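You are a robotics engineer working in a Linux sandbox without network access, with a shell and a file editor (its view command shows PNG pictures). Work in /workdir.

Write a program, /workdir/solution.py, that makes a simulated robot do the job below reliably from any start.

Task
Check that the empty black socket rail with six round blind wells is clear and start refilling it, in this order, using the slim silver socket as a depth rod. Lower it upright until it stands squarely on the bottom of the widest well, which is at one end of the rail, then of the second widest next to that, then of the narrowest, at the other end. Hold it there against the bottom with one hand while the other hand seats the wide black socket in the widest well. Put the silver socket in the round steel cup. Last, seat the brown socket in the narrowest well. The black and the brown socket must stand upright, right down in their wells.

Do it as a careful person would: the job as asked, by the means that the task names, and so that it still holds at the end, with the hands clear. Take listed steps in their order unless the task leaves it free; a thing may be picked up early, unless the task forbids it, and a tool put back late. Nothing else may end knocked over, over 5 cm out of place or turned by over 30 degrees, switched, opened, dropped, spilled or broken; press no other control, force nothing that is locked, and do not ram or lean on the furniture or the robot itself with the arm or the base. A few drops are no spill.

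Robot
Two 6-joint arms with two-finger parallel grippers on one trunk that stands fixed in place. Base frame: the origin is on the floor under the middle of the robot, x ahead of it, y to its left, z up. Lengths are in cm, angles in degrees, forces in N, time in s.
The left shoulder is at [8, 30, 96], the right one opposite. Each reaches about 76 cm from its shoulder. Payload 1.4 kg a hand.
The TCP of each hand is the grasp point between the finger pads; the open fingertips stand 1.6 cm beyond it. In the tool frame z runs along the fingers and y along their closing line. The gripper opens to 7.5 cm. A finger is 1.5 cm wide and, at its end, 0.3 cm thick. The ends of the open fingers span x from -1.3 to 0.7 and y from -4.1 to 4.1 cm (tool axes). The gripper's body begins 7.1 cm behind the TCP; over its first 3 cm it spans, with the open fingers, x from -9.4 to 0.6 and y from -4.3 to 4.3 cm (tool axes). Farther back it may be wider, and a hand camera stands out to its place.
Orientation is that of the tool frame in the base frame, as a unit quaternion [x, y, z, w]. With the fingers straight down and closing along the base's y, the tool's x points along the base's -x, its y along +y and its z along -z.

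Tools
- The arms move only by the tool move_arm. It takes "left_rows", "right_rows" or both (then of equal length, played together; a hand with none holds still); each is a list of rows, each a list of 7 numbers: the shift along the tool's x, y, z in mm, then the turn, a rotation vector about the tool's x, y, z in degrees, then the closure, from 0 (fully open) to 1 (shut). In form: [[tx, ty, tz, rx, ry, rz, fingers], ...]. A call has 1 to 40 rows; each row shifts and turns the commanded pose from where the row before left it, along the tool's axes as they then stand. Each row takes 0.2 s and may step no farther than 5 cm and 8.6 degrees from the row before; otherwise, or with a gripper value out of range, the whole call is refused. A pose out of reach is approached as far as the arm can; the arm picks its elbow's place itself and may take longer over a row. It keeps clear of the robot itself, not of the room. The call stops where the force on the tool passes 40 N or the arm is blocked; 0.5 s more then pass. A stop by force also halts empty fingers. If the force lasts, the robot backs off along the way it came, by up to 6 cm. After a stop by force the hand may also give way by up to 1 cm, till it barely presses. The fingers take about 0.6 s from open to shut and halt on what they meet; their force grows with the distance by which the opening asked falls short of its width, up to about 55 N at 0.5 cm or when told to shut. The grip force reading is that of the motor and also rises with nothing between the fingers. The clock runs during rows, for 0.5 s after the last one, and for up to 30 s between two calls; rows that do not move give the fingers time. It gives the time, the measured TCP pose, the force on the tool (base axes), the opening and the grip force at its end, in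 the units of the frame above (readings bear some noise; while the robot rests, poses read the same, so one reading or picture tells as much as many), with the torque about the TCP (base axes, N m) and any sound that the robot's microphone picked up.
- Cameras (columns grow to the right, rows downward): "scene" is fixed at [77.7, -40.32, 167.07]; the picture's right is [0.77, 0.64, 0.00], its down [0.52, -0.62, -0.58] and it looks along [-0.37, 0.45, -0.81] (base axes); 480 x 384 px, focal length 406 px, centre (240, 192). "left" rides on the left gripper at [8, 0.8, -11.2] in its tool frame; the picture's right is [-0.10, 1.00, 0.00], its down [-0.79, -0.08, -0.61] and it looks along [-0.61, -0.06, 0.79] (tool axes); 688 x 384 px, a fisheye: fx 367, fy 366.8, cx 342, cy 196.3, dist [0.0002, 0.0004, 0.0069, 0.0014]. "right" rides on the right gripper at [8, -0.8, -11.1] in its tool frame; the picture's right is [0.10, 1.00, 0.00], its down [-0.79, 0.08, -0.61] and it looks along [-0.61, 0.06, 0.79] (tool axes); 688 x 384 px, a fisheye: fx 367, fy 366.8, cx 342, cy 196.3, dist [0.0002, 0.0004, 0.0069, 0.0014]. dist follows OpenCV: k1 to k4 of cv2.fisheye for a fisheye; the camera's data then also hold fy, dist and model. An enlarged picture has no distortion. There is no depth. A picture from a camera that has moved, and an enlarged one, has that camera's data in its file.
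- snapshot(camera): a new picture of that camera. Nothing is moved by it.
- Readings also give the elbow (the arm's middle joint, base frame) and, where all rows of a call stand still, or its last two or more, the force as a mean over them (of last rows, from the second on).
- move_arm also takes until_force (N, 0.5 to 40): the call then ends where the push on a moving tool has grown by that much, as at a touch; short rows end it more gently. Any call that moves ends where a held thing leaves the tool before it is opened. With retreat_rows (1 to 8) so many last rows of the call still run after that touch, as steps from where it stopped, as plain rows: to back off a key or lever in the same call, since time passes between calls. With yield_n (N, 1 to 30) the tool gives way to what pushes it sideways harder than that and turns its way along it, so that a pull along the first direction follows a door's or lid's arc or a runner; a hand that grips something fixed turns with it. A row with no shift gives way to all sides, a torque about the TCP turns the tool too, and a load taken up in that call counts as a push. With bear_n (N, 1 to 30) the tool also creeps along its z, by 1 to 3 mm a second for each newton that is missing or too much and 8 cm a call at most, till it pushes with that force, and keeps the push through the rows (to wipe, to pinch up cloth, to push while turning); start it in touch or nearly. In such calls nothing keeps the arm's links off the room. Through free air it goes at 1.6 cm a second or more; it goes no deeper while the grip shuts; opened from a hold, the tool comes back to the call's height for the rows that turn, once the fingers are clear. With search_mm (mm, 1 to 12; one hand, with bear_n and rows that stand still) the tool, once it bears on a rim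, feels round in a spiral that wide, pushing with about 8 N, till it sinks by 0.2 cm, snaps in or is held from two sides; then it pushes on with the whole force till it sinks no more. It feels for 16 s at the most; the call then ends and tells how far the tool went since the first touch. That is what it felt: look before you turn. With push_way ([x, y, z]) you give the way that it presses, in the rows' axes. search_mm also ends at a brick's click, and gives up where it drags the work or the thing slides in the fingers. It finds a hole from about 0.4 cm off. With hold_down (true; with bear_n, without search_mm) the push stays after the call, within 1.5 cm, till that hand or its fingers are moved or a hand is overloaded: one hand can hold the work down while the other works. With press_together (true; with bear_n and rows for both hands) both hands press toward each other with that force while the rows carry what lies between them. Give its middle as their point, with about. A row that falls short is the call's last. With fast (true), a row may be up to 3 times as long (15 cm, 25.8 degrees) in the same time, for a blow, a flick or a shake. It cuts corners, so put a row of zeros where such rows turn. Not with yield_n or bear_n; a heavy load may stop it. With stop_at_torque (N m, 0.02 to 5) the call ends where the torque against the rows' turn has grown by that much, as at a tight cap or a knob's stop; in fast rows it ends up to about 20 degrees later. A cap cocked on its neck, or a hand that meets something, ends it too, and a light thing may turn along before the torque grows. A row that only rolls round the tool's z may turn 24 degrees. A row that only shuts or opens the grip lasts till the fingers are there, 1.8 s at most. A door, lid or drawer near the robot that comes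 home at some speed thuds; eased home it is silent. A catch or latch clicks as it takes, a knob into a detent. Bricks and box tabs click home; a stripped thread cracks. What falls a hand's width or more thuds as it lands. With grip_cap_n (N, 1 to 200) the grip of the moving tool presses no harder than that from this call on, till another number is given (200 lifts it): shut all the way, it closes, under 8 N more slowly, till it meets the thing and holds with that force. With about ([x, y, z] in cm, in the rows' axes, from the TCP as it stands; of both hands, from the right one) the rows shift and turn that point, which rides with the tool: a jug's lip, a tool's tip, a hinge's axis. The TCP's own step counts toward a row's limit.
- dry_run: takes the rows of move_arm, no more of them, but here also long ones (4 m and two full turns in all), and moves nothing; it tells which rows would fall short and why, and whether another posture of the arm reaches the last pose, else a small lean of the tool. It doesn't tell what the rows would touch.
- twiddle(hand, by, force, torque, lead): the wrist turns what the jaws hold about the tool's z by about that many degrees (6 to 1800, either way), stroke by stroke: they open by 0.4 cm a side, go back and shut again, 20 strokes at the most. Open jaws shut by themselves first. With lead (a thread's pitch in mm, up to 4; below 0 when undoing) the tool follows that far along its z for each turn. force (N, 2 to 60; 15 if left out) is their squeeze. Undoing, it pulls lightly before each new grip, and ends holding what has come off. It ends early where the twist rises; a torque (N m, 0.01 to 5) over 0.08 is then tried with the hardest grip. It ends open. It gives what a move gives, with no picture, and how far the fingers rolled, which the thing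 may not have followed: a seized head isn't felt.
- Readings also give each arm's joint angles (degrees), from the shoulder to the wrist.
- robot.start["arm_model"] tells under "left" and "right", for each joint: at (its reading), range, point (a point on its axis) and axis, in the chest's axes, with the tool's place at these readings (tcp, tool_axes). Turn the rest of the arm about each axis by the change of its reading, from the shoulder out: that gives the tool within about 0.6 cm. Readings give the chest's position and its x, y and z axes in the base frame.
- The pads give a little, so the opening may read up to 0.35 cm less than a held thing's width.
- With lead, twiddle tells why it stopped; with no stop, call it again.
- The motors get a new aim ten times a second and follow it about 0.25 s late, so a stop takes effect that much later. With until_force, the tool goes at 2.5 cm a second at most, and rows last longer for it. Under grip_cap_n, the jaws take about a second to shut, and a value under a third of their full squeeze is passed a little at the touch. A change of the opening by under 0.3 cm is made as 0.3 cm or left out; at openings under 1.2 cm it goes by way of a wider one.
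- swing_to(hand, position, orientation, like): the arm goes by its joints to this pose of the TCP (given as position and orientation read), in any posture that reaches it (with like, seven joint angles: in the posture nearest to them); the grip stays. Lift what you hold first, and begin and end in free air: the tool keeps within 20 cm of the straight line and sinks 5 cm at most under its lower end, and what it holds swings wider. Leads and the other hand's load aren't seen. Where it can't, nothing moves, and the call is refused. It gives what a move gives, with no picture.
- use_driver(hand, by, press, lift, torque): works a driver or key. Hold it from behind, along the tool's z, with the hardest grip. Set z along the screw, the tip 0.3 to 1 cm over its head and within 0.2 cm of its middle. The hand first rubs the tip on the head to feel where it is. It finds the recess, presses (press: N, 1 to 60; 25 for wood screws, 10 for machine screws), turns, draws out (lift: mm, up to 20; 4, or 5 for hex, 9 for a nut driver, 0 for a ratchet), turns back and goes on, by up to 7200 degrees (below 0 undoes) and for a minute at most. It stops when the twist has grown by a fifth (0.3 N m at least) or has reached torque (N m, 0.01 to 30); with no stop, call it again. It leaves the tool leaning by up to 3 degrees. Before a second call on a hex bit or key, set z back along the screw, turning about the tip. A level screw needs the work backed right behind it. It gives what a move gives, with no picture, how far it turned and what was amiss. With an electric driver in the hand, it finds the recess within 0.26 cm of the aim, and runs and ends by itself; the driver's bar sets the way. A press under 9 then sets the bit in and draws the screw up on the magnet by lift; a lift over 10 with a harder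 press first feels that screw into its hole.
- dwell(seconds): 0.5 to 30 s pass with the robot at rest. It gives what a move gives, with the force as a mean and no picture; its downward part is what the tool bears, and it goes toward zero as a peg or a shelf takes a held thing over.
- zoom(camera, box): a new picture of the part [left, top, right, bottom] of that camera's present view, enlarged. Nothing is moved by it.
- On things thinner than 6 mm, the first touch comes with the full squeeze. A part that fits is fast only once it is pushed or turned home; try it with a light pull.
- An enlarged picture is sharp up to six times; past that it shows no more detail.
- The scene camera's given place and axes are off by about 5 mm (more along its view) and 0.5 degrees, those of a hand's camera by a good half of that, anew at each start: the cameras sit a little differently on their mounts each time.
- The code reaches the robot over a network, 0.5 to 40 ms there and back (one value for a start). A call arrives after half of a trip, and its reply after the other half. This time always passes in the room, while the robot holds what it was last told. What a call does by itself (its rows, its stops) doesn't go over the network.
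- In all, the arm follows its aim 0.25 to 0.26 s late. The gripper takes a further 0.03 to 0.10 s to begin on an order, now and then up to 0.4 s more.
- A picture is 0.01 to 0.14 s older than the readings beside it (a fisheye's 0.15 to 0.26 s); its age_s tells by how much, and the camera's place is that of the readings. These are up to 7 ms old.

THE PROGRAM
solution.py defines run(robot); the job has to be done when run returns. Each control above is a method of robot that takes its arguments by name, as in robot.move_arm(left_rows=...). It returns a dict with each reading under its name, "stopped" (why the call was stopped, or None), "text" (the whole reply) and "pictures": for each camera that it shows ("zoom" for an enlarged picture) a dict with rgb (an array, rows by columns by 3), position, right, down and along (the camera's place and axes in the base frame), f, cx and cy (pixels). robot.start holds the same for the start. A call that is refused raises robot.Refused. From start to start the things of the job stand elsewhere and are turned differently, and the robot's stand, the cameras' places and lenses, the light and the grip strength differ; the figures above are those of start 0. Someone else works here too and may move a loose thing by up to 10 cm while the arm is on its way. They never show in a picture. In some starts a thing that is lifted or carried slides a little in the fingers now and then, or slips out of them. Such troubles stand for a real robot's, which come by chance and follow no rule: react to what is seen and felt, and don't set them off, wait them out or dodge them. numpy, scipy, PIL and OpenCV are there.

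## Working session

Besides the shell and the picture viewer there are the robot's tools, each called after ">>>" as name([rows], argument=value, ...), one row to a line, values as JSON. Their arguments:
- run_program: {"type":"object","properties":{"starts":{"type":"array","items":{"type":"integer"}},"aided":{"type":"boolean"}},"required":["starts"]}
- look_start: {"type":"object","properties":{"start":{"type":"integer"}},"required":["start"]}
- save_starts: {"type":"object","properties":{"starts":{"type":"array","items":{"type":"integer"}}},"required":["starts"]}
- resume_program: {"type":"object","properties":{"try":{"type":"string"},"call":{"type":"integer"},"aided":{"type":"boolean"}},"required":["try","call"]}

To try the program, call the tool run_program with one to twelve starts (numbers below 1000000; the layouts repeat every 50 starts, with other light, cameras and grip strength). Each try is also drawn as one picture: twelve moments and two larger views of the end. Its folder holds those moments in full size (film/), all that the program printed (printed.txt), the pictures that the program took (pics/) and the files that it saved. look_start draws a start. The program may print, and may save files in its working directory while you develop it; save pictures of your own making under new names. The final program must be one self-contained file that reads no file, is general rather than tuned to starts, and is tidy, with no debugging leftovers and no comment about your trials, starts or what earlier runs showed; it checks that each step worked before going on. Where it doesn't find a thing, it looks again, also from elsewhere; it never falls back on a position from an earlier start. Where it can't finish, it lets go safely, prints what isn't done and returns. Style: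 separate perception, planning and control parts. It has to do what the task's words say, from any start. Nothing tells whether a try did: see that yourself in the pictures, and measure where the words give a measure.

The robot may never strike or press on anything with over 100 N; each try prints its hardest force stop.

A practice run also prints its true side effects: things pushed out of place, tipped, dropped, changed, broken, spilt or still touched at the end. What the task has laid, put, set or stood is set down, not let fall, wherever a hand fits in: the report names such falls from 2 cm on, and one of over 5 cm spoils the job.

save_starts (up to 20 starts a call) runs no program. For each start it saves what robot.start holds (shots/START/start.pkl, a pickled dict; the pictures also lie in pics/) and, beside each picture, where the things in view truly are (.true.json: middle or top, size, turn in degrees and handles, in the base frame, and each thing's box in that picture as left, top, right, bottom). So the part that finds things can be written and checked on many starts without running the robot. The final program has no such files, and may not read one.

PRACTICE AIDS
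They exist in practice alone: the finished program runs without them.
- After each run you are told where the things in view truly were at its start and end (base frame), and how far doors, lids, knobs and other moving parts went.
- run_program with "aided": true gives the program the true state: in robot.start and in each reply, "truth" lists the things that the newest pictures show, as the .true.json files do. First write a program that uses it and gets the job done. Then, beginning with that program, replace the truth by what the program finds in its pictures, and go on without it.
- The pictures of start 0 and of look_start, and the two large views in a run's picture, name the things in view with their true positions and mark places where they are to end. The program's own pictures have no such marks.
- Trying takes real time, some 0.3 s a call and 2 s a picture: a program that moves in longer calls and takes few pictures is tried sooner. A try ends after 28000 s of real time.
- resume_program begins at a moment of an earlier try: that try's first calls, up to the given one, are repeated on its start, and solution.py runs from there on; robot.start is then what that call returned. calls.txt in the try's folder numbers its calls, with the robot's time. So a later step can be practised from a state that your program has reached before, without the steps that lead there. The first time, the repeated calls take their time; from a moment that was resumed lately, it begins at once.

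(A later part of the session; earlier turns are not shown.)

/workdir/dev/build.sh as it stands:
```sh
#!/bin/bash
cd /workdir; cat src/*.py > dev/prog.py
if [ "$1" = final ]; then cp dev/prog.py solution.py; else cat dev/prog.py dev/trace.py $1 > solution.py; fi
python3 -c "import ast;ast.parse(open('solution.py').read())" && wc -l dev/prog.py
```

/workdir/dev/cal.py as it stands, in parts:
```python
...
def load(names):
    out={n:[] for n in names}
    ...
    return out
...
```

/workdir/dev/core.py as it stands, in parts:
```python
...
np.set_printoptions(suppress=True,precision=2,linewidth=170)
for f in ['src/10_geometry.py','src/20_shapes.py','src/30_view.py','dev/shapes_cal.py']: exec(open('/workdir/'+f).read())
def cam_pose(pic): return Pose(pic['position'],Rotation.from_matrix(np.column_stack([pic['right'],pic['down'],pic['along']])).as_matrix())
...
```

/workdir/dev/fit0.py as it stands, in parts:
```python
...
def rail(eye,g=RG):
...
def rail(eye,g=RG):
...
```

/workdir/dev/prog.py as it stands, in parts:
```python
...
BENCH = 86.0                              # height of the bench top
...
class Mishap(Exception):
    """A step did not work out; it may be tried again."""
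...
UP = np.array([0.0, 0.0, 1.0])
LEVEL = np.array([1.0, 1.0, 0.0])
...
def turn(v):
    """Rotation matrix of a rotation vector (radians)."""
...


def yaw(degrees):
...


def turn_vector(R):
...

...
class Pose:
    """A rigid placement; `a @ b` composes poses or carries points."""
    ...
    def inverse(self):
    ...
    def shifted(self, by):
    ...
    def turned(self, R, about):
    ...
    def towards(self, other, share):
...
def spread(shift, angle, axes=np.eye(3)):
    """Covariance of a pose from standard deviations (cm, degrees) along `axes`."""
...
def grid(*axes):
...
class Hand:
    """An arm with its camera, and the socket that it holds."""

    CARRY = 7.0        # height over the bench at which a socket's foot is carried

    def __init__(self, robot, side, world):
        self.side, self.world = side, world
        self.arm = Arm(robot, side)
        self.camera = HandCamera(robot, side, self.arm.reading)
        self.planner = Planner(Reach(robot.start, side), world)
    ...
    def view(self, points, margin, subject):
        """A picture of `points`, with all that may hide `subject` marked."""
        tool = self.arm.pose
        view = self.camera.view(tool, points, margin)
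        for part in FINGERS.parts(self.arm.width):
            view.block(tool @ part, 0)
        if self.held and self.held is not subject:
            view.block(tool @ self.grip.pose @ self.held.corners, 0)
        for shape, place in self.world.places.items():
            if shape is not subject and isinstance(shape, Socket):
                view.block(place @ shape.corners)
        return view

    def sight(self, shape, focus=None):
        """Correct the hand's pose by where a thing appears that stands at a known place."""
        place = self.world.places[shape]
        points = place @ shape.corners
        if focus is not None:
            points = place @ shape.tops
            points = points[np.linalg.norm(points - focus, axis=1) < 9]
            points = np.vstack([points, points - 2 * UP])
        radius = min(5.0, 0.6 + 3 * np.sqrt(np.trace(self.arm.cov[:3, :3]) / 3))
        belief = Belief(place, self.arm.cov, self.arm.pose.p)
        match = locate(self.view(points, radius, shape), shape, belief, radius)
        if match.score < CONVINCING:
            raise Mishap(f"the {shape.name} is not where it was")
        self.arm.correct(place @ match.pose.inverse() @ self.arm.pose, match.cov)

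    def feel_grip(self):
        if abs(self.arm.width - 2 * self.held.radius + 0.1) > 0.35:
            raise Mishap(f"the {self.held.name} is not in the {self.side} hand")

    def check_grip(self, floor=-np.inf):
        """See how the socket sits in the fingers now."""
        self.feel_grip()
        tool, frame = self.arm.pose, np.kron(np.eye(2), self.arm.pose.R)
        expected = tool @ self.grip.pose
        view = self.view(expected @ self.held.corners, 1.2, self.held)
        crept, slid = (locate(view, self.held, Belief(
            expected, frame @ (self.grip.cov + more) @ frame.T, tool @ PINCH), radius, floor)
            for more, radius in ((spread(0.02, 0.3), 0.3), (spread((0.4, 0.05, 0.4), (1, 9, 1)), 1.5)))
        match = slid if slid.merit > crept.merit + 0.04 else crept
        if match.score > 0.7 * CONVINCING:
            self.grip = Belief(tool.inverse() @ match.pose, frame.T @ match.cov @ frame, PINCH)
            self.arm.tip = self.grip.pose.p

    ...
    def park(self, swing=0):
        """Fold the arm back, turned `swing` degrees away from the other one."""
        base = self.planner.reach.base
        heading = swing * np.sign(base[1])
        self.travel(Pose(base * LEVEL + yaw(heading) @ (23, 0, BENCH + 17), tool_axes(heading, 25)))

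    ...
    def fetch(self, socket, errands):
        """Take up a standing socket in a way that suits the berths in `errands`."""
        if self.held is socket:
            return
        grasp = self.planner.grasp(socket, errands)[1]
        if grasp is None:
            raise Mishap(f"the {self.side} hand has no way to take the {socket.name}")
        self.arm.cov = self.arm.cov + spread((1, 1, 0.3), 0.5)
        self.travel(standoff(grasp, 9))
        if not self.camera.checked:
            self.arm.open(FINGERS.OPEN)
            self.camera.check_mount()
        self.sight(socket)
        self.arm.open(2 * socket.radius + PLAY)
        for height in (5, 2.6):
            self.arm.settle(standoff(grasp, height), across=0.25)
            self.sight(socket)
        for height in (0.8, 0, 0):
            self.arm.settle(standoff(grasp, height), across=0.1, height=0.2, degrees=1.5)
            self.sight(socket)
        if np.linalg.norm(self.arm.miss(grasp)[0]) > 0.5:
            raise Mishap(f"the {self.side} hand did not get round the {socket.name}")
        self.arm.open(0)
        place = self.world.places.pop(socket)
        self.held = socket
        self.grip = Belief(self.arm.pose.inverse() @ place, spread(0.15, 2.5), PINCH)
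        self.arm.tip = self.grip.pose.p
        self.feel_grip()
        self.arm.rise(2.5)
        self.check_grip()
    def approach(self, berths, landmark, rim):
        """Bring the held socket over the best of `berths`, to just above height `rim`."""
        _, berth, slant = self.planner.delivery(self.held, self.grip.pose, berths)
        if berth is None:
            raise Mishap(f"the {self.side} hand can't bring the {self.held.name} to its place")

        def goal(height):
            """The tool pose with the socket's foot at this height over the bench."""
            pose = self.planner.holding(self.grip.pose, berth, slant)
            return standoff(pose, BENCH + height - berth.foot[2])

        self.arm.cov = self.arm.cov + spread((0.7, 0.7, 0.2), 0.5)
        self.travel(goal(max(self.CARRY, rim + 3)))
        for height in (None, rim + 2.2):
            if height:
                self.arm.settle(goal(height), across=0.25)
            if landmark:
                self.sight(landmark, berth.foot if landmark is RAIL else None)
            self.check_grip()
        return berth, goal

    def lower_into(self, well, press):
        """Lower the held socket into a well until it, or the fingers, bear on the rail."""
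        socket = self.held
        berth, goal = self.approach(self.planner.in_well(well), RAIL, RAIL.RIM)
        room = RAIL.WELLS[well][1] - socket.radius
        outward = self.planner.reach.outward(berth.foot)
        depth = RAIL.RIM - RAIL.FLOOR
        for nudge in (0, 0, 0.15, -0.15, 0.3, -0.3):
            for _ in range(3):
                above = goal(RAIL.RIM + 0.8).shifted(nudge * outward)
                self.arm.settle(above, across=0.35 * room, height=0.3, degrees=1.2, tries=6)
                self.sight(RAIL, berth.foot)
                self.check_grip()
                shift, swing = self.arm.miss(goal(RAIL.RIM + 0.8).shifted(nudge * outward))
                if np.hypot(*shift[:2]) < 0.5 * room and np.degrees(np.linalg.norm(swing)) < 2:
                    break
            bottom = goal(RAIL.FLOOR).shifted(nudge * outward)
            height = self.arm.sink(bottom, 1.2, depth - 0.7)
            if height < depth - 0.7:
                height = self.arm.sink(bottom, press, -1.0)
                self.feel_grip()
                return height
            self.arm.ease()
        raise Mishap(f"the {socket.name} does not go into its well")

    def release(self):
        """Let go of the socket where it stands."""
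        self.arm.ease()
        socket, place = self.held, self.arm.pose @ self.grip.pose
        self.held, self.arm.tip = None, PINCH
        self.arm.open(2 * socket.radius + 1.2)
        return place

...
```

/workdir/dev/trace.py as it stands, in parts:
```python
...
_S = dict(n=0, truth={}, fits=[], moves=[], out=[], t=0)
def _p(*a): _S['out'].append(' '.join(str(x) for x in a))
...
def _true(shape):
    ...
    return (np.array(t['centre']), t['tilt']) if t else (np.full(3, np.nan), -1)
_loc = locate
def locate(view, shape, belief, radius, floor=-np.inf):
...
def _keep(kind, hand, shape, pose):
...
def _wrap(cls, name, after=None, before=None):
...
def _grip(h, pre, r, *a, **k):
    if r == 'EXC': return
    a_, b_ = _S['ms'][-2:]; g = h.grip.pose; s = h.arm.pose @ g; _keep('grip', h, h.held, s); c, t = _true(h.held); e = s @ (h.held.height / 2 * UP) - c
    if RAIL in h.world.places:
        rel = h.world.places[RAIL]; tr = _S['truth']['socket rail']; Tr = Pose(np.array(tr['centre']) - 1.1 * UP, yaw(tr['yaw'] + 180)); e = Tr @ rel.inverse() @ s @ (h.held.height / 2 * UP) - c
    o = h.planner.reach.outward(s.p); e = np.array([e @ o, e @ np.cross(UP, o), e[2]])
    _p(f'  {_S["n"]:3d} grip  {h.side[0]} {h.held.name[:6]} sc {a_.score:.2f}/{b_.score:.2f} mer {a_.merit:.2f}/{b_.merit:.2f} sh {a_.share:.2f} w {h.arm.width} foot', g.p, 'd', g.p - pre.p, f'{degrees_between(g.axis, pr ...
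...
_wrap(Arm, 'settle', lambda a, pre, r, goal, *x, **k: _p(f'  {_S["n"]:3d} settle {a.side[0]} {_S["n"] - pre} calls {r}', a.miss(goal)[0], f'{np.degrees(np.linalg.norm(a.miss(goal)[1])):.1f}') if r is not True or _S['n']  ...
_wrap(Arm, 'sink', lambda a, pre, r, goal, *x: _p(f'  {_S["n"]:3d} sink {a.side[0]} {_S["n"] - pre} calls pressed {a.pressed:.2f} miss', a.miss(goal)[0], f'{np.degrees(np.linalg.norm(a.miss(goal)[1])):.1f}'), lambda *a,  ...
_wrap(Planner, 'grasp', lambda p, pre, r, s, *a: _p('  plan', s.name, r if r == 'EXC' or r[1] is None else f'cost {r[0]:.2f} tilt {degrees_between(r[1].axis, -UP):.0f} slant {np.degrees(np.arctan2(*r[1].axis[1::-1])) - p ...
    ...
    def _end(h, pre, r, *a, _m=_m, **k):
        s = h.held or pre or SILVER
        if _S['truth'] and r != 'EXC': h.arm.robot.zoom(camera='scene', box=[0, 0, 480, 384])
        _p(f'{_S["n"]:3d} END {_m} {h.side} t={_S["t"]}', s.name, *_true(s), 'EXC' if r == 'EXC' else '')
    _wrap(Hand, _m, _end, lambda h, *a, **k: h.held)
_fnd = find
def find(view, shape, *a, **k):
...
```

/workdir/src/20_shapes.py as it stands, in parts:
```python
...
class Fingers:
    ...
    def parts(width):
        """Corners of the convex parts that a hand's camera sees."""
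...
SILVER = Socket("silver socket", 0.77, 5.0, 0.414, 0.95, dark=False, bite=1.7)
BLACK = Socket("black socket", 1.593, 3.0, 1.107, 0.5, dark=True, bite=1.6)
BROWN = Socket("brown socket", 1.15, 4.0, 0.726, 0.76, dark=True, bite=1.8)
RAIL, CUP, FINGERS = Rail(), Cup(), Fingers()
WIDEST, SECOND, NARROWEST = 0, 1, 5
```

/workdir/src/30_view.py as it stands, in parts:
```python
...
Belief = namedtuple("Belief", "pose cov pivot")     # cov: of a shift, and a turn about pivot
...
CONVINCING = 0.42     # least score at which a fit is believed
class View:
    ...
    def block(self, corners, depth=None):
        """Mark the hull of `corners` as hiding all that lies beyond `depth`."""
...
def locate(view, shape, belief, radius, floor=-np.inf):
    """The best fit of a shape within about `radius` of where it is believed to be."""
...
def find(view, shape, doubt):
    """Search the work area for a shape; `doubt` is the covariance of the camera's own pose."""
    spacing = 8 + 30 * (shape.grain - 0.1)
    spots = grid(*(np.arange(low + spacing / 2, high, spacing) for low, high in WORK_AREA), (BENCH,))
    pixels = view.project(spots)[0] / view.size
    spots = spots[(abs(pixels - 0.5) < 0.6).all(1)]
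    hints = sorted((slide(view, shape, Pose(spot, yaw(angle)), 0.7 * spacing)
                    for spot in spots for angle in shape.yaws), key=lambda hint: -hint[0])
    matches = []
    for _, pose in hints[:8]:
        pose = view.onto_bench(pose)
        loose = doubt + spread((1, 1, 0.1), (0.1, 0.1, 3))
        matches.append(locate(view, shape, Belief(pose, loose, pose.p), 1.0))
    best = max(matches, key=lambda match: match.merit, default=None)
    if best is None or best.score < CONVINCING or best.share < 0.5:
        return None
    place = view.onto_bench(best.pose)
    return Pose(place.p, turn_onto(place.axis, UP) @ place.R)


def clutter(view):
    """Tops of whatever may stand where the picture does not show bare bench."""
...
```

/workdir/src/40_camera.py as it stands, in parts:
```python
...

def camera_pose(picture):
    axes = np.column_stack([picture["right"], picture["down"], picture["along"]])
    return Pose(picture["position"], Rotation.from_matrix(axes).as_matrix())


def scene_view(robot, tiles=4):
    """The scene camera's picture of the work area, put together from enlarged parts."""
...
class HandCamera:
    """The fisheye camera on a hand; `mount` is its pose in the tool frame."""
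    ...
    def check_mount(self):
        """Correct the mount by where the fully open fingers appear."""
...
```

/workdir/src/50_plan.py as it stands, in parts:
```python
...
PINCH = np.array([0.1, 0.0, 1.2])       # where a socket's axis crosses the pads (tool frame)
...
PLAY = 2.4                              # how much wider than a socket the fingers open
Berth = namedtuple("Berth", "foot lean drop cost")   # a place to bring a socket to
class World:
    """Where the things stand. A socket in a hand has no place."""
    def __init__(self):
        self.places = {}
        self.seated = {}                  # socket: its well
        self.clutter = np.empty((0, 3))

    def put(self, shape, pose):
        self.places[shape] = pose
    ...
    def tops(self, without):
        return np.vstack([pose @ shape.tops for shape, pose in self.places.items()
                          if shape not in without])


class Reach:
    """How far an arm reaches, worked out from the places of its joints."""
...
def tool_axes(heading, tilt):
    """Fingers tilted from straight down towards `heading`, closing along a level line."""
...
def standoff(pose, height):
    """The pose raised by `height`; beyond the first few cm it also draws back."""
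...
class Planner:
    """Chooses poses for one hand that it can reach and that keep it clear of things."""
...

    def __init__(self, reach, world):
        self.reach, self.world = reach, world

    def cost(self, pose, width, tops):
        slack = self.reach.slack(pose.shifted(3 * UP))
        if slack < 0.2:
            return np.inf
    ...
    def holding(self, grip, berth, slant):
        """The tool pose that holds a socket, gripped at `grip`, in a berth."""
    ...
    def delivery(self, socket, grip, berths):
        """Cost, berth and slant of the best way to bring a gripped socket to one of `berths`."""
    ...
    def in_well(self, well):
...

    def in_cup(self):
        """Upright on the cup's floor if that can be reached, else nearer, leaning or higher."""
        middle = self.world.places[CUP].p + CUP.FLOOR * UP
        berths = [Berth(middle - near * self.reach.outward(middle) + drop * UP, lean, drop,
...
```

```bash
cd /workdir && python3 - <<'E'
s=open('src/50_plan.py').read()
s=s.replace('''    def __init__(self, reach, world):
        self.reach, self.world = reach, world

    def cost(self, pose, width, tops):
        slack = self.reach.slack(pose.shifted(3 * UP))
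''','''    def __init__(self, reach, world, error):
        self.reach, self.world = reach, world
        self.to_reading = error.inverse()

    def cost(self, pose, width, tops):
        slack = self.reach.slack(pose.shifted(3 * UP) @ self.to_reading)
''')
s=s.replace('''        self.clutter = np.empty((0, 3))

''','''        self.clutter = np.empty((0, 3))   # tops of unknown things
        self.busy = np.empty((0, 3))      # tops of a hand that stays where it is

''')
s=s.replace('''        return np.vstack([pose @ shape.tops for shape, pose in self.places.items()
                          if shape not in without])''','''        return np.vstack([self.busy] + [pose @ shape.tops for shape, pose in self.places.items()
                                        if shape not in without])''')
s=s.replace('''    def in_cup(self):''','''    def on_bench(self, socket, near):
        """Free spots on the bench round `near`."""
        def gap(spot, tops):
            return np.linalg.norm((tops - spot) * LEVEL, axis=1).min(initial=99)

        tops, steps = self.world.tops(without=(socket,)), np.arange(-9, 10, 3)
        berths = [Berth(spot, 0, 0, 0.1 * np.linalg.norm(spot - near) + max(0, 3 - gap(spot, self.world.clutter))
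                        + 0.3 * max(0, 6 - gap(spot, tops)))
                  for spot in near + grid(steps, steps, (0,)) if gap(spot, tops) > socket.radius + 1.5]
        return sorted(berths, key=lambda berth: berth.cost)

    def in_cup(self):''')
open('src/50_plan.py','w').write(s)
s=open('src/30_view.py').read()
s=s.replace("best.score < CONVINCING or best.share < 0.5","best.score < CONVINCING + 0.1 or best.share < 0.5")
open('src/30_view.py','w').write(s)
E
cat > src/60_arm.py <<'E'
# ======================================================================
# Control: moving an arm
# ======================================================================

class Arm:
    """Steers one arm by its readings, corrected by what its camera has seen."""

    STEP = 0.35        # by how much the command sinks at a time when feeling for a touch
    SPLAY = 0.5        # how far a pressed hand slides outward, per cm that it is pressed
    UNSEEN = spread(1.3, 3.0)     # how far the readings may be off

    def __init__(self, robot, side):
        self.robot, self.side = robot, side
        self.reach = Reach(robot.start, side)
        self.read(robot.start)
        self.axes = self.reading.R       # the commanded orientation, along which rows count
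        self.closure = 0.0
        self.tip = PINCH                 # the point that is steered (tool frame)
        self.load = np.zeros(3)          # how far the command has gone on since the hand touched
        self.error, self.cov = Pose(), self.UNSEEN

    def read(self, reply):
        self.reading = Pose(reply[self.side + "_position"],
                            Rotation.from_quat(reply[self.side + "_orientation"]).as_matrix())
        self.width = reply[self.side + "_grip_width"]

    @property
    def pose(self):
        return self.reading @ self.error

    def correct(self, pose, cov):
        """Take `pose` as the true one, unless no reading could be that far off."""
        distance, angle = self.reading.gap(pose)
        if distance > 4 or angle > 11:
            raise Mishap(f"what the {self.side} hand sees does not fit its readings")
        self.error, self.cov = self.reading.inverse() @ pose, cov

    def mistrust(self):
        self.error, self.cov = Pose().towards(self.error, 0.6), self.UNSEEN

    def play(self, rows):
        before = self.reading
        reply = self.robot.move_arm(**{self.side + "_rows": rows})
        self.read(reply)
        distance, angle = before.gap(self.reading)
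        self.cov = self.cov + spread(min(1.2, 0.04 + 0.04 * distance + 0.02 * angle),
                                     min(2.5, 0.15 + 0.07 * distance + 0.05 * angle))
        if reply["stopped"] or Pose(R=self.axes).gap(Pose(R=self.reading.R))[1] > 8:
            self.axes = self.reading.R
        if reply["stopped"]:
            self.load = np.zeros(3)
            raise Mishap(f"the {self.side} arm stopped: {reply['stopped']}")

    def push(self, shift, swing=np.zeros(3)):
        """Shift the command's tip, and turn the command about it."""
        start = Pose(R=self.axes)
        end = start.turned(turn(swing), start @ self.tip).shifted(shift)
        distance, angle = start.gap(end)
        count = int(min(38, max(distance / 2.5, angle / 5) + 1))
        poses = [start.towards(end, k / count) for k in range(count + 1)]
        steps = [a.inverse() @ b for a, b in zip(poses, poses[1:])] + [Pose()] * 2
        self.axes = end.R
        self.play([np.r_[10 * step.p, np.degrees(turn_vector(step.R)), self.closure].tolist()
                   for step in steps])

    def miss(self, goal):
        """Shift of the tip and turn that are still wanting to reach `goal`."""
        aim = goal @ self.error.inverse()
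        return aim @ self.tip - self.reading @ self.tip, turn_vector(aim.R @ self.reading.R.T)

    def settle(self, goal, across=0.4, height=0.5, degrees=2.5, tries=5):
        """Go to `goal` and keep correcting until the hand is that near; tells whether it is."""
        self.ease()
        for attempt in range(tries + 1):
            shift, swing = self.miss(goal)
            distance, askew = np.linalg.norm(shift), np.degrees(np.linalg.norm(swing)) > degrees
            if np.hypot(*shift[:2]) < across and abs(shift[2]) < height and not askew:
                return True
            if attempt > 2 and distance > 2:
                raise Mishap(f"the {self.side} hand can't get where it should")
            if attempt < tries:
                far = distance > 1.2
                rise = 1 if far else 0.7 if abs(shift[2]) > height / 2 else 0
                self.push(shift * (LEVEL * (1 if far else 0.85) + UP * rise),
                          swing * (1 if far or askew else 0.3))
        return False

    def sink(self, goal, press, lowest):
        """Go down the plumb line of `goal` until the hand bears on something or is `lowest` above it.

        It bears once the command has gone `press` cm on without it. Returns its height over `goal`.
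        """
        shift, swing = self.miss(goal)
        while -self.load[2] < press and -shift[2] > lowest:
            step, before = 0.8 * shift * LEVEL - self.STEP * UP, shift[2]
            if self.load[2] and -shift[2] < 0.6:
                step -= self.SPLAY * self.STEP * self.reach.outward(goal.p)
            self.push(step, 0.5 * swing)
            shift, swing = self.miss(goal)
            sunk = shift[2] - before
            self.load = self.load + step + sunk * UP if sunk < 0.45 * self.STEP else np.zeros(3)
        return -shift[2]

    def ease(self):
        """Take the push off what the hand bears on."""
        load, self.load = self.load, np.zeros(3)
        if load.any():
            self.push(-load)

    def rise(self, height):
        self.settle(self.pose.shifted(height * UP))

    def open(self, width):
        self.closure = float(np.clip(1 - width / FINGERS.OPEN, 0, 1))
        self.play([[0, 0, 0, 0, 0, 0, self.closure]] * 4)

    def wait(self, seconds):
        self.read(self.robot.dwell(seconds=seconds))


E
cat > src/70_hand.py <<'E'
# ======================================================================
# Control: what one hand can do
# ======================================================================

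class Hand:
    """An arm with its camera, and the socket that it holds."""

    CARRY = 7.0        # height over the bench at which a socket's foot is carried

    def __init__(self, robot, side, world):
        self.side, self.world = side, world
        self.arm = Arm(robot, side)
        self.camera = HandCamera(robot, side, self.arm.reading)
        self.held = self.grip = None     # the socket, and a Belief of it in the tool frame
        self.source = None               # where that socket stood

    @property
    def planner(self):
        return Planner(self.arm.reach, self.world, self.arm.error)

    # ----- looking -----

    def view(self, points, margin, subject):
        """A picture of `points`, with all that may hide `subject` marked."""
        tool = self.arm.pose
        view = self.camera.view(tool, points, margin)
        for part in FINGERS.parts(self.arm.width):
            view.block(tool @ part, 0)
        if self.held and self.held is not subject:
            view.block(tool @ self.grip.pose @ self.held.corners, 0)
        for shape, place in self.world.places.items():
            if shape is not subject and isinstance(shape, Socket):
                view.block(place @ shape.corners)
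        return view

    def sight(self, shape, focus=None):
        """Correct the hand's pose by where a thing appears that stands at a known place."""
        place = self.world.places[shape]
        points = place @ shape.corners
        if focus is not None:
            points = place @ shape.tops
            points = points[np.linalg.norm(points - focus, axis=1) < 9]
            points = np.vstack([points, points - 2 * UP])
        radius = min(5.0, 0.6 + 3 * np.sqrt(np.trace(self.arm.cov[:3, :3]) / 3))
        belief = Belief(place, self.arm.cov, self.arm.pose.p)
        match = locate(self.view(points, radius, shape), shape, belief, radius)
        if match.score < CONVINCING:
            raise Mishap(f"the {shape.name} is not where it was")
        self.arm.correct(place @ match.pose.inverse() @ self.arm.pose, match.cov)

    def gripping(self):
        return bool(self.held) and abs(self.arm.width - 2 * self.held.radius + 0.12) < 0.35

    def feel_grip(self):
        if not self.gripping():
            raise Mishap(f"the {self.held.name} is not in the {self.side} hand")

    def check_grip(self, floor=-np.inf):
        """See how the socket sits in the fingers now."""
        self.feel_grip()
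        tool, frame = self.arm.pose, np.kron(np.eye(2), self.arm.pose.R)
        expected = tool @ self.grip.pose
        view = self.view(expected @ self.held.corners, 1.2, self.held)
        crept, slid = (locate(view, self.held, Belief(
            expected, frame @ (self.grip.cov + more) @ frame.T, tool @ PINCH), radius, floor)
            for more, radius in ((spread(0.02, 0.3), 0.3), (spread((0.4, 0.05, 0.4), (1, 9, 1)), 1.5)))
        match = slid if slid.merit > crept.merit + 0.04 else crept
        if match.score > 0.7 * CONVINCING:
            self.grip = Belief(tool.inverse() @ match.pose, frame.T @ match.cov @ frame, PINCH)
            self.arm.tip = self.grip.pose.p

    def check_seat(self, socket, well):
        """See that a socket stands upright and right down in a well."""
        seat = Pose(self.world.bottom(well))
        self.sight(RAIL, seat.p)
        belief = Belief(seat, spread((0.15, 0.15, 0.4), (3, 3, 0.1)), seat.p)
        match = locate(self.view(seat @ socket.corners, 1.2, socket), socket, belief, 1.0, BENCH + RAIL.RIM)
        if match.score < CONVINCING or match.pose.p[2] > seat.p[2] + 0.3 or match.pose.lean > 5:
            raise Mishap(f"the {socket.name} does not stand right down in its well")

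    # ----- moving -----

    def withdraw(self):
        """Go up until the fingers, and what they hold, are above all things."""
        start = self.arm.pose
        wanting = BENCH + self.CARRY - (start @ self.arm.tip)[2]
        if wanting > 0.5:
            for height in (min(wanting, 3.5), wanting):
                self.arm.settle(standoff(start, height), across=0.6, height=0.7, degrees=4)

    def travel(self, goal):
        self.withdraw()
        self.arm.settle(goal, across=1.0, height=1.0, degrees=5)

    def park(self, swing=0):
        """Fold the arm back, turned `swing` degrees away from the other one."""
        base = self.arm.reach.base
        heading = swing * np.sign(base[1])
        self.travel(Pose(base * LEVEL + yaw(heading) @ (23, 0, BENCH + 17), tool_axes(heading, 25)))

    def back_off(self):
        """Come up clear of things after a mishap, with or without the socket."""
        self.arm.wait(1.0)
        if self.held and not self.gripping():
            self.release()
        self.withdraw()
        self.arm.mistrust()

    # ----- handling -----

    def choose_grasp(self, socket, errands):
        grasp = self.planner.grasp(socket, errands)[1]
        if grasp is None:
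            raise Mishap(f"the {self.side} hand has no way to take the {socket.name}")
        return grasp

    def fetch(self, socket, errands):
        """Take up a standing socket in a way that suits the berths in `errands`."""
        if self.held is socket:
            return
        self.arm.cov = self.arm.cov + spread((1, 1, 0.3), 0.5)
        self.travel(standoff(self.choose_grasp(socket, errands), 9))
        if not self.camera.checked:
            self.arm.open(FINGERS.OPEN)
            self.camera.check_mount()
        self.sight(socket)
        grasp = self.choose_grasp(socket, errands)
        self.arm.open(2 * socket.radius + PLAY)
        for height in (5, 2.6):
            self.arm.settle(standoff(grasp, height), across=0.25)
            self.sight(socket)
        for height in (0.8, 0, 0):
            self.arm.settle(standoff(grasp, height), across=0.1, height=0.2, degrees=1.5)
            self.sight(socket)
        if np.linalg.norm(self.arm.miss(grasp)[0]) > 0.5:
            raise Mishap(f"the {self.side} hand did not get round the {socket.name}")
        place = self.world.places.pop(socket)
        self.held, self.source = socket, place.p
        self.arm.open(0)
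        self.grip = Belief(self.arm.pose.inverse() @ place, spread(0.15, 2.5), PINCH)
        self.arm.tip = self.grip.pose.p
        self.feel_grip()
        self.arm.rise(2.5)
        self.check_grip()

    def approach(self, berths, landmark, rim):
        """Bring the held socket over the best of `berths`, to just above height `rim`."""
        _, berth, slant = self.planner.delivery(self.held, self.grip.pose, berths)
        if berth is None:
            raise Mishap(f"the {self.side} hand can't bring the {self.held.name} to its place")

        def goal(height):
            """The tool pose with the socket's foot at this height over the bench."""
            pose = self.planner.holding(self.grip.pose, berth, slant)
            return standoff(pose, BENCH + height - berth.foot[2])

        self.arm.cov = self.arm.cov + spread((0.7, 0.7, 0.2), 0.5)
        self.travel(goal(max(self.CARRY, rim + 3)))
        for height in (None, rim + 2.2):
            if height:
                self.arm.settle(goal(height), across=0.25)
            self.check_grip()
            if landmark:
                self.sight(landmark, berth.foot if landmark is RAIL else None)
        return berth, goal

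    def lower_into(self, well, press):
        """Lower the held socket into a well until it, or the fingers, bear on the rail."""
        socket = self.held
        berth, goal = self.approach(self.planner.in_well(well), RAIL, RAIL.RIM)
        room = RAIL.WELLS[well][1] - socket.radius
        outward = self.arm.reach.outward(berth.foot)
        depth = RAIL.RIM - RAIL.FLOOR
        for nudge in (0, 0, 0.15, -0.15, 0.3, -0.3):
            for _ in range(3):
                above = goal(RAIL.RIM + 0.8).shifted(nudge * outward)
                self.arm.settle(above, across=0.35 * room, height=0.3, degrees=1.2, tries=6)
                self.check_grip()
                self.sight(RAIL, berth.foot)
                shift, swing = self.arm.miss(goal(RAIL.RIM + 0.8).shifted(nudge * outward))
                if np.hypot(*shift[:2]) < 0.5 * room and np.degrees(np.linalg.norm(swing)) < 2:
                    break
            bottom = goal(RAIL.FLOOR).shifted(nudge * outward)
            height = self.arm.sink(bottom, 1.2, depth - 0.7)
            if height < depth - 0.7:
                height = self.arm.sink(bottom, press, -1.0)
                self.feel_grip()
                return height
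        raise Mishap(f"the {socket.name} does not go into its well")

    def release(self):
        """Let go of the socket where it stands."""
        self.arm.ease()
        socket, self.held, self.arm.tip = self.held, None, PINCH
        self.arm.open(2 * socket.radius + 1.2)

    def sound(self, well, press):
        """Stand the silver socket on the bottom of a well and stay there, pressing on it."""
        self.lower_into(well, press)
        self.arm.wait(1.5)
        self.check_grip(BENCH + RAIL.RIM)
        self.sight(RAIL, self.world.bottom(well))
        if not self.stands_in(well):
            raise Mishap("the silver socket does not stand squarely on the bottom of the well")

    def stands_in(self, well):
        """Whether the socket is held upright on the bottom of a well."""
        if not self.gripping():
            return False
        place = self.arm.pose @ self.grip.pose
        off = place.p - self.world.bottom(well)
        return np.hypot(*off[:2]) < 1.2 and abs(off[2]) < 0.3 and place.lean < 3.5

    def seat(self, well):
        """Put the held socket down in a well."""
        socket = self.held
        if self.lower_into(well, 0.5) > 0.8:
            raise Mishap(f"the {socket.name} sticks in its well")
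        self.release()
        self.world.seated[socket] = well
        self.world.put(socket, Pose(self.world.bottom(well)))
        self.arm.rise(3.5)
        self.check_seat(socket, well)
        self.withdraw()

    def stand(self):
        """Stand the held socket on the bench, near where it was taken from."""
        socket = self.held
        berth, goal = self.approach(self.planner.on_bench(socket, self.source), None, 0)
        self.arm.sink(goal(0), 0.7, -2.5)
        self.arm.ease()
        self.world.put(socket, Pose(self.arm.pose @ self.arm.tip * LEVEL + BENCH * UP))
        self.release()
        self.arm.rise(3)
        self.sight(socket)
        self.withdraw()

    def put_in_cup(self):
        berth, goal = self.approach(self.planner.in_cup(), CUP, CUP.RIM)
        self.arm.settle(goal(CUP.RIM + 0.5), across=0.2)
        self.sight(CUP)
        self.arm.settle(goal(berth.foot[2] - BENCH + 1.5), across=0.2)
        self.arm.sink(goal(berth.foot[2] - BENCH), 0.7, 0.1 if berth.drop else -1.5)
        self.feel_grip()
        self.release()
        self.withdraw()


E
cat > src/80_job.py <<'E'
# ======================================================================
# The job
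# ======================================================================

class Job:
    """The steps of the job, each tried again after a mishap and a new look round."""

    TRIES = 5

    def __init__(self, robot):
        self.robot, self.world = robot, World()
        self.hands = [Hand(robot, side, self.world) for side in ("left", "right")]
        self.filler, self.holder = self.hands
        self.loose = [RAIL, CUP, BLACK, BROWN, SILVER]      # things that have to be kept track of

    # ----- looking round -----

    def viewpoints(self, hands):
        """Pictures of the work area, with the arms more and more out of the way."""
        yield scene_view(self.robot), SCENE_DOUBT
        for swing in (0, 50):
            for hand in hands:
                hand.park(swing)
            yield scene_view(self.robot), SCENE_DOUBT

    def look_round(self, hands, needed):
        """Find all loose things anew; keep looking until those `needed` have been seen."""
        unseen = [shape for shape in self.loose if all(hand.held is not shape for hand in self.hands)]
        for view, doubt in self.viewpoints(hands):
            for shape in list(unseen):
                place = find(view, shape, doubt)
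                if place:
                    self.world.put(shape, place)
                    unseen.remove(shape)
            if not set(unseen) & set(needed):
                return view
        raise Mishap("not to be seen: " + ", ".join(shape.name for shape in unseen))

    # ----- steps -----

    def prepare(self):
        for hand in self.hands:
            hand.park()
            hand.camera.check_mount()
        view = self.look_round(self.hands, self.loose)
        for shape, place in self.world.places.items():
            view.block(place @ shape.corners, 0)
        self.world.clutter = clutter(view)
        if self.world.bottom(WIDEST)[1] < self.world.bottom(NARROWEST)[1]:
            self.holder, self.filler = self.hands

    def sound(self, well):
        planner = self.filler.planner
        self.filler.fetch(SILVER, [planner.in_well(WIDEST), planner.in_well(SECOND)])
        self.filler.sound(well, 0.7)

    def hand_over(self):
        if self.filler.held:
            self.filler.stand()
        self.filler.park()

    def hold(self):
        planner = self.holder.planner
        self.holder.fetch(SILVER, [planner.in_well(NARROWEST), planner.in_cup()])
        self.holder.sound(NARROWEST, 1.7)

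    def seat(self, hand, socket, well):
        hand.fetch(socket, [hand.planner.in_well(well)])
        hand.seat(well)
        self.loose.remove(socket)

    def put_away(self):
        self.holder.fetch(SILVER, [self.holder.planner.in_cup()])
        self.holder.put_in_cup()
        self.loose.remove(SILVER)

    def attempt(self, hand, needed, step, *arguments):
        for left in reversed(range(self.TRIES)):
            try:
                if left < self.TRIES - 1:
                    hand.back_off()
                    self.look_round([hand], needed)
                return step(*arguments)
            except Mishap as mishap:
                print(mishap)
                if not left:
                    raise

    def work(self):
        for hand in self.hands:
            hand.arm.rise(11)
        self.prepare()
        filler, holder = self.filler, self.holder
        self.attempt(filler, [SILVER, RAIL], self.sound, WIDEST)
        self.attempt(filler, [SILVER, RAIL], self.sound, SECOND)
        self.attempt(filler, [SILVER], self.hand_over)
        self.attempt(holder, [SILVER, RAIL], self.hold)
        self.attempt(filler, [BLACK], self.seat, filler, BLACK, WIDEST)
        filler.park()
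        self.attempt(holder, [SILVER, CUP], self.put_away)
        self.attempt(holder, [BROWN, RAIL], self.seat, holder, BROWN, NARROWEST)
        holder.park()


def run(robot):
    Job(robot).work()
E
python3 - <<'E'
s=open('/workdir/src/40_camera.py').read()
s=s.replace('''def camera_pose(picture):''','''SCENE_DOUBT = spread(0.8, 0.6)      # how well the scene camera's pose is known


def camera_pose(picture):''')
open('/workdir/src/40_camera.py','w').write(s)
s=open('/workdir/dev/trace.py').read()
s=s.replace("h.planner.reach.outward","h.arm.reach.outward").replace("pressed {a.pressed:.2f} miss'","load',a.load,'miss'")
s=s.replace("""_fnd = find""","""def _seat(h, pre, r, s, well):
    m = _S['m']; _keep('seat', h, s, m.pose); _p(f'  {_S["n"]:3d} seat? {s.name} sc {m.score:.2f} sh {m.share:.2f} lean {m.pose.lean:.1f}', m.pose.p - h.world.bottom(well), r)
_wrap(Hand, 'check_seat', _seat)
_wrap(Planner, 'delivery', None)
_print = print
def print(*a): _p('MISHAP', _S['n'], *a); _print(_S['n'], *a)
_fnd = find""")
s=s.replace("""s.name, *_true(s), 'EXC' if r == 'EXC' else '')""","""s.name, *_true(s), 'rel', _rel(s), 'silver', _rel(SILVER), _true(SILVER)[1], 'EXC' if r == 'EXC' else '')""")
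s=s.replace("""_loc = locate""","""def _rel(s):
    tr = _S['truth'].get('socket rail')
    if not tr: return None
    return Pose(np.array(tr['centre']) - 1.1 * UP, yaw(tr['yaw'] + 180)).inverse() @ _true(s)[0] - s.height / 2 * UP
_loc = locate""")
open('/workdir/dev/trace.py','w').write(s)
E
dev/build.sh
```

```text
1186 dev/prog.py
```

>>> run_program(starts=[0,22], aided=true)

```text
start 0: the program ran to its end; ended at 333 s after 334 calls; force stops 0; side effects: none; picture: runs/014_start0/film.png
truly, at the start (base frame, cm): deep socket middle [46.3, 3.2, 88.5], turned -65.0 degrees; 21 mm well of the 14 to 21 mm rail top [62.0, 6.9, 86.4], turned -120.0 degrees; 19 mm well of the 14 to 21 mm rail top [60.2, 3.8, 86.4], turned -120.0 degrees; 14 mm well of the 14 to 21 mm rail top [53.8, -7.3, 86.4], turned -120.0 degrees; impact socket middle [52.3, 23.8, 87.5], turned 153.0 degrees; steel parts cup middle [68.9, -20.3, 88.5], turned 89.0 degrees; wrench socket middle [43.5, -3.1, 88.0], turned 81.0 degrees; angle iron middle [39.5, -36.3, 87.5], turned -90.0 degrees; box of staples middle [41.5, 36.0, 87.7], turned -80.0 degrees; wire wheel eye shield middle [43.4, 44.5, 107.3], turned to -0.0 degrees (shut 0.0, open 70.0); wire wheel middle [53.0, 44.5, 98.5], turned to 0.0 degrees (shut 0.0, open 360.0); tape measure middle [53.9, -46.8, 89.5], turned -50.0 degrees; grinder switch middle [46.1, 56.0, 89.6], turned to -0.0 degrees (shut 0.0, open 50.0); socket rail middle [58.0, 0.0, 87.1], turned -120.0 degrees; grinding wheel eye shield middle [43.4, 67.5, 107.3], turned to -0.0 degrees (shut 0.0, open 70.0); grinding wheel middle [53.0, 67.5, 98.5], turned to 0.0 degrees (shut 0.0, open 360.0)
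truly, at the end (base frame, cm): deep socket middle [69.2, -20.3, 88.8], turned -100.0 degrees; 21 mm well of the 14 to 21 mm rail top [62.2, 6.8, 86.4], turned -121.0 degrees; 19 mm well of the 14 to 21 mm rail top [60.3, 3.7, 86.4], turned -121.0 degrees; 14 mm well of the 14 to 21 mm rail top [53.7, -7.4, 86.4], turned -121.0 degrees; impact socket middle [61.9, 6.8, 87.9], turned 132.0 degrees; steel parts cup middle [68.9, -20.3, 88.5], turned 89.0 degrees; wrench socket middle [53.8, -7.4, 88.4], turned 70.0 degrees; wire wheel eye shield middle [43.4, 44.5, 107.3], turned to -0.0 degrees (shut 0.0, open 70.0); angle iron middle [39.5, -36.3, 87.5], turned -90.0 degrees; box of staples middle [41.5, 36.0, 87.7], turned -80.0 degrees; wire wheel middle [53.0, 44.5, 98.5], turned to 0.0 degrees (shut 0.0, open 360.0); tape measure middle [53.9, -46.8, 89.5], turned -50.0 degrees; grinder switch middle [46.1, 56.0, 89.6], turned to -0.0 degrees (shut 0.0, open 50.0); grinding wheel eye shield middle [43.4, 67.5, 107.3], turned to -0.0 degrees (shut 0.0, open 70.0); socket rail middle [58.1, -0.1, 87.1], turned -121.0 degrees; grinding wheel middle [53.0, 67.5, 98.5], turned to 0.0 degrees (shut 0.0, open 360.0)
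truly, parts that move: wire wheel eye shield turns from 0 (shut) to 70 (open) degrees: -0 at the start, -0 to -0 on the way, -0 at the end; wire wheel turns from 0 (shut) to 360 (open) degrees: 0 at the start, 0 to 0 on the way, 0 at the end; grinder switch turns from 0 (shut) to 50 (open) degrees: -0 at the start, -0 to -0 on the way, -0 at the end; grinding wheel eye shield turns from 0 (shut) to 70 (open) degrees: -0 at the start, -0 to -0 on the way, -0 at the end; grinding wheel turns from 0 (shut) to 360 (open) degrees: 0 at the start, 0 to 0 on the way, 0 at the end

start 22: the program ran to its end; ended at 324 s after 336 calls; force stops 0; side effects: none; picture: runs/014_start22/film.png
truly, at the start (base frame, cm): deep socket middle [46.4, 15.6, 88.5], turned 46.0 degrees; 21 mm well of the 14 to 21 mm rail top [62.0, 11.9, 86.4], turned -120.0 degrees; 19 mm well of the 14 to 21 mm rail top [60.2, 8.8, 86.4], turned -120.0 degrees; 14 mm well of the 14 to 21 mm rail top [53.8, -2.3, 86.4], turned -120.0 degrees; impact socket middle [40.3, 19.5, 87.5], turned 154.0 degrees; steel parts cup middle [60.6, -14.0, 88.5], turned 146.0 degrees; wrench socket middle [47.8, 3.7, 88.0], turned 118.0 degrees; angle iron middle [39.5, -31.3, 87.5], turned -90.0 degrees; box of staples middle [41.5, 41.0, 87.7], turned -80.0 degrees; wire wheel middle [53.0, 49.5, 98.5], turned to 0.0 degrees (shut 0.0, open 360.0); tape measure middle [53.9, -41.8, 89.5], turned -50.0 degrees; wire wheel eye shield middle [43.4, 49.5, 107.3], turned to -0.0 degrees (shut 0.0, open 70.0); socket rail middle [58.0, 5.0, 87.1], turned -120.0 degrees; grinder switch middle [46.1, 61.0, 89.6], turned to -0.0 degrees (shut 0.0, open 50.0); bench grinder cord middle [80.1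, 41.2, 90.0]
truly, at the end (base frame, cm): deep socket middle [60.6, -14.2, 88.8], turned 16.0 degrees; 21 mm well of the 14 to 21 mm rail top [62.1, 11.7, 86.4], turned -121.0 degrees; 19 mm well of the 14 to 21 mm rail top [60.3, 8.6, 86.4], turned -121.0 degrees; 14 mm well of the 14 to 21 mm rail top [53.7, -2.4, 86.4], turned -121.0 degrees; impact socket middle [62.0, 11.7, 87.9], turned 155.0 degrees; steel parts cup middle [60.6, -14.0, 88.5], turned 146.0 degrees; wrench socket middle [53.6, -2.5, 88.4], turned 107.0 degrees; angle iron middle [39.5, -31.3, 87.5], turned -90.0 degrees; box of staples middle [41.5, 41.0, 87.7], turned -80.0 degrees; wire wheel eye shield middle [43.4, 49.5, 107.3], turned to -0.0 degrees (shut 0.0, open 70.0); wire wheel middle [53.0, 49.5, 98.5], turned to 0.0 degrees (shut 0.0, open 360.0); tape measure middle [53.9, -41.8, 89.5], turned -50.0 degrees; grinder switch middle [46.1, 61.0, 89.6], turned to -0.0 degrees (shut 0.0, open 50.0); socket rail middle [58.0, 4.8, 87.1], turned -121.0 degrees; grinding wheel eye shield middle [43.4, 72.5, 107.3], turned to -0.0 degrees (shut 0.0, open 70.0)
truly, parts that move: wire wheel turns from 0 (shut) to 360 (open) degrees: 0 at the start, 0 to 0 on the way, 0 at the end; wire wheel eye shield turns from 0 (shut) to 70 (open) degrees: -0 at the start, -0 to -0 on the way, -0 at the end; grinder switch turns from 0 (shut) to 50 (open) degrees: -0 at the start, -0 to -0 on the way, -0 at the end; grinding wheel eye shield turns from 0 (shut) to 70 (open) degrees: -0 at the start, -0 to -0 on the way, -0 at the end
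```

```bash
cd /workdir; for r in 0 22; do echo == $r; grep -E "END|MISHAP|!!|seat\?|plan|sink|find|FAIL|False" runs/014_start$r/trace.txt | cut -c1-170; done
```

```text
== 0
   18 find socket rail [57.45 -0.06 86.  ] true [58.   0.  87.1] sc 0.81 sh 1.00 next 0.58
   18 find steel cup [ 68.41 -20.1   86.  ] true [ 68.9 -20.3  88.5] sc 0.66 sh 1.00 next 0.26
   18 find black socket [51.59 23.55 86.  ] true [52.3 23.8 87.5] sc 0.67 sh 1.00 next 0.37
   18 find brown socket [43.08 -3.24 86.  ] true [43.5 -3.1 88. ] sc 0.70 sh 1.00 next 0.46
   18 find silver socket [45.76  3.02 86.  ] true [46.3  3.2 88.5] sc 0.71 sh 1.00 next 0.41
  plan silver socket cost 0.49 tilt 39 slant 0
  plan silver socket cost 0.54 tilt 42 slant -0
 39 END fetch left t=41.6 silver socket [46.3  3.  90.4] 2 rel [-3.25 11.63  1.9 ] silver [-3.25 11.63  1.9 ] 2 
   55 sink l 4 calls load [0. 0. 0.] miss [ 0.04  0.   -0.33] 0.5
   59 sink l 4 calls load [-0.55  0.34 -1.01] miss [0.08 0.01 0.01] 1.0
 63 END sound left t=63.0 silver socket [61.8  6.9 88.9] 1 rel [7.88 0.16 0.4 ] silver [7.88 0.16 0.4 ] 1 
 64 END fetch left t=63.0 silver socket [61.8  6.9 88.9] 1 rel [7.88 0.16 0.4 ] silver [7.88 0.16 0.4 ] 1 
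   81 sink l 4 calls load [0. 0. 0.] miss [ 0.01  0.03 -0.96] 0.4
   85 sink l 4 calls load [-0.74  0.41 -1.05] miss [-0.29  0.08 -0.03] 1.6
 89 END sound left t=85.1 silver socket [60.3  3.6 88.9] 1 rel [ 4.27 -0.19  0.4 ] silver [ 4.27 -0.19  0.4 ] 1 
  108 sink l 10 calls load [-0.67  0.49 -1.05] miss [-0.32  0.15  0.06] 1.8
114 END stand left t=113.2 silver socket [46.4  3.  88.5] 0 rel [-3.2  11.55  0.  ] silver [-3.2  11.55  0.  ] 0 
  plan silver socket cost 0.72 tilt 48 slant 0
  plan silver socket cost 0.72 tilt 48 slant 0
  132 settle r 5 calls False [-0.22 -0.14 -0.17] 0.2
  138 settle r 5 calls False [0.13 0.09 0.36] 0.7
143 END fetch right t=145.2 silver socket [46.2  2.9 90.5] 1 rel [-3.39 11.67  2.  ] silver [-3.39 11.67  2.  ] 1 
  168 sink r 5 calls load [0. 0. 0.] miss [ 0.1  -0.01 -0.88] 0.2
  176 sink r 8 calls load [-1.94 -0.94 -1.77] miss [-0.15 -0.16  0.08] 2.0
180 END sound right t=177.9 silver socket [53.8 -7.2 88.9] 1 rel [-8.34  0.04  0.4 ] silver [-8.34  0.04  0.4 ] 1 
  plan black socket cost 0.45 tilt 39 slant 0
  plan black socket cost 0.46 tilt 39 slant 0
201 END fetch left t=197.8 black socket [52.4 23.8 90.2] 0 rel [17.81 16.75  2.7 ] silver [-8.47  0.07  0.4 ] 1 
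  218 sink l 3 calls load [0. 0. 0.] miss [ 0.13  0.03 -1.07] 0.7
  221 sink l 3 calls load [-0.34  0.17 -0.66] miss [-0.31  0.12 -0.58] 1.8
  229 seat? black socket sc 0.67 sh 0.41 lean 0.2 [-0.09 -0.08 -0.08] None
230 END seat left t=225.5 black socket [61.9  6.8 87.9] 0 rel [7.87 0.3  0.4 ] silver [-8.54  0.23  0.4 ] 1 
232 END fetch right t=230.1 silver socket [53.5 -7.3 88.9] 1 rel [-8.54  0.23  0.4 ] silver [-8.54  0.23  0.4 ] 1 
  255 sink r 8 calls load [-0.59 -0.04 -0.74] miss [-0.42 -0.03 -0.11] 1.4
259 END put_in_cup right t=258.2 silver socket [ 69.2 -20.3  88.8] 0 rel [-11.6  -19.92   0.3 ] silver [-11.6  -19.92   0.3 ] 0 
  plan brown socket cost 0.00 tilt 24 slant -0
  plan brown socket cost 0.00 tilt 24 slant -0
  275 settle r 5 calls False [0.   0.   0.25] 0.3
284 END fetch right t=282.8 brown socket [43.6 -3.  90.6] 1 rel [-9.95 10.94  2.6 ] silver [-11.6  -19.92   0.3 ] 0 
  299 settle r 6 calls False [-0.12  0.01 -0.18] 0.2
  307 settle r 6 calls False [-0.08 -0.02 -0.3 ] 0.2
  315 settle r 6 calls False [-0.06 -0.03 -0.1 ] 0.3
  322 sink r 5 calls load [0. 0. 0.] miss [ 0.08  0.06 -0.41] 0.3
  326 sink r 4 calls load [ 0.01 -0.01 -0.65] miss [ 0.07  0.05 -0.01] 0.4
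  332 seat? brown socket sc 0.53 sh 0.59 lean 0.9 [ 0.08 -0.05  0.01] None
333 END seat right t=328.9 brown socket [53.8 -7.4 88.4] 0 rel [-8.47 -0.07  0.4 ] silver [-11.6  -19.92   0.3 ] 0 
== 22
   17 find socket rail [57.9   3.44 86.  ] true [58.   5.  87.1] sc 0.87 sh 1.00 next 0.58
   17 find steel cup [ 60.48 -15.32  86.  ] true [ 60.6 -14.   88.5] sc 0.74 sh 1.00 next 0.20
   17 find black socket [40.3  17.88 86.  ] true [40.3 19.5 87.5] sc 0.78 sh 1.00 next 0.37
   17 find brown socket [47.76  2.28 86.  ] true [47.8  3.7 88. ] sc 0.81 sh 1.00 next 0.38
   17 find silver socket [46.37 13.97 86.  ] true [46.4 15.6 88.5] sc 0.74 sh 1.00 next 0.35
  plan silver socket cost 0.45 tilt 39 slant 0
  plan silver socket cost 0.54 tilt 42 slant 0
 36 END fetch left t=35.7 silver socket [46.5 15.6 91.2] 0 rel [ 3.43 15.26  2.7 ] silver [ 3.43 15.26  2.7 ] 0 
   54 sink l 5 calls load [0. 0. 0.] miss [ 0.05 -0.05 -1.  ] 0.1
   61 sink l 7 calls load [-1.44  0.5  -1.01] miss [-0.43  0.13  0.11] 2.2
 65 END sound left t=61.5 silver socket [62.4 11.9 88.9] 2 rel [ 8.18 -0.36  0.4 ] silver [ 8.18 -0.36  0.4 ] 2 
 66 END fetch left t=61.5 silver socket [62.4 11.9 88.9] 2 rel [ 8.18 -0.36  0.4 ] silver [ 8.18 -0.36  0.4 ] 2 
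   88 sink l 6 calls load [0. 0. 0.] miss [ 0.07 -0.02 -0.67] 0.2
   93 sink l 5 calls load [-0.9   0.44 -0.96] miss [-0.36  0.12  0.1 ] 1.5
 97 END sound left t=89.5 silver socket [60.5  8.8 88.9] 1 rel [ 4.54 -0.27  0.4 ] silver [ 4.54 -0.27  0.4 ] 1 
  116 sink l 10 calls load [-0.88  0.29 -0.86] miss [-0.51  0.12  0.21] 1.8
122 END stand left t=116.3 silver socket [46.7 15.4 88.5] 0 rel [ 3.36 14.99  0.  ] silver [ 3.36 14.99  0.  ] 0 
  plan silver socket cost 0.45 tilt 39 slant 0
  plan silver socket cost 0.54 tilt 42 slant 0
  139 settle r 5 calls False [-0.1  -0.01 -0.09] 0.2
152 END fetch right t=148.8 silver socket [46.8 15.3 91.2] 0 rel [ 3.32 14.85  2.7 ] silver [ 3.32 14.85  2.7 ] 0 
  173 sink r 7 calls load [0. 0. 0.] miss [ 0.02 -0.01 -0.83] 0.1
  181 sink r 8 calls load [-2.23 -1.27 -1.9 ] miss [-0.15 -0.08  0.1 ] 1.9
185 END sound right t=179.9 silver socket [53.7 -2.2 88.9] 1 rel [-8.39  0.12  0.4 ] silver [-8.39  0.12  0.4 ] 1 
  plan black socket cost 0.54 tilt 42 slant 0
  plan black socket cost 0.52 tilt 39 slant 0
204 END fetch left t=196.3 black socket [40.4 19.5 90. ] 0 rel [ 3.76 22.49  2.5 ] silver [-8.47  0.07  0.4 ] 1 
  225 sink l 4 calls load [0. 0. 0.] miss [ 0.02  0.04 -0.99] 0.1
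  231 sink l 6 calls load [-0.41  0.21 -0.61] miss [-0.25  0.07 -0.11] 1.6
  239 seat? black socket sc 0.65 sh 0.41 lean 0.4 [-0.03 -0.1  -0.08] None
240 END seat left t=230.6 black socket [62.  11.7 87.9] 0 rel [7.84 0.16 0.4 ] silver [-8.63  0.18  0.4 ] 1 
242 END fetch right t=235.0 silver socket [53.5 -2.4 88.9] 1 rel [-8.57  0.1   0.4 ] silver [-8.57  0.1   0.4 ] 1 
  263 sink r 8 calls load [-1.28 -0.33 -1.04] miss [-0.34 -0.11 -0.05] 1.9
268 END put_in_cup right t=260.5 silver socket [ 60.6 -14.2  88.8] 0 rel [-15.03 -12.07   0.3 ] silver [-15.03 -12.07   0.3 ] 0 
  plan brown socket cost 0.09 tilt 27 slant -0
  plan brown socket cost 0.18 tilt 30 slant -0
294 END fetch right t=284.6 brown socket [47.7  3.8 90.5] 0 rel [-6.25  8.26  2.5 ] silver [-15.03 -12.07   0.3 ] 0 
  323 sink r 3 calls load [0. 0. 0.] miss [ 0.05 -0.03 -0.77] 0.5
  328 sink r 5 calls load [-0.16  0.01 -0.66] miss [-0.01 -0.01 -0.02] 0.6
  334 seat? brown socket sc 0.52 sh 0.59 lean 0.7 [-0.12 -0.09  0.01] None
335 END seat right t=319.5 brown socket [53.6 -2.5 88.4] 0 rel [-8.52  0.01  0.4 ] silver [-14.95 -12.01   0.3 ] 0 
```

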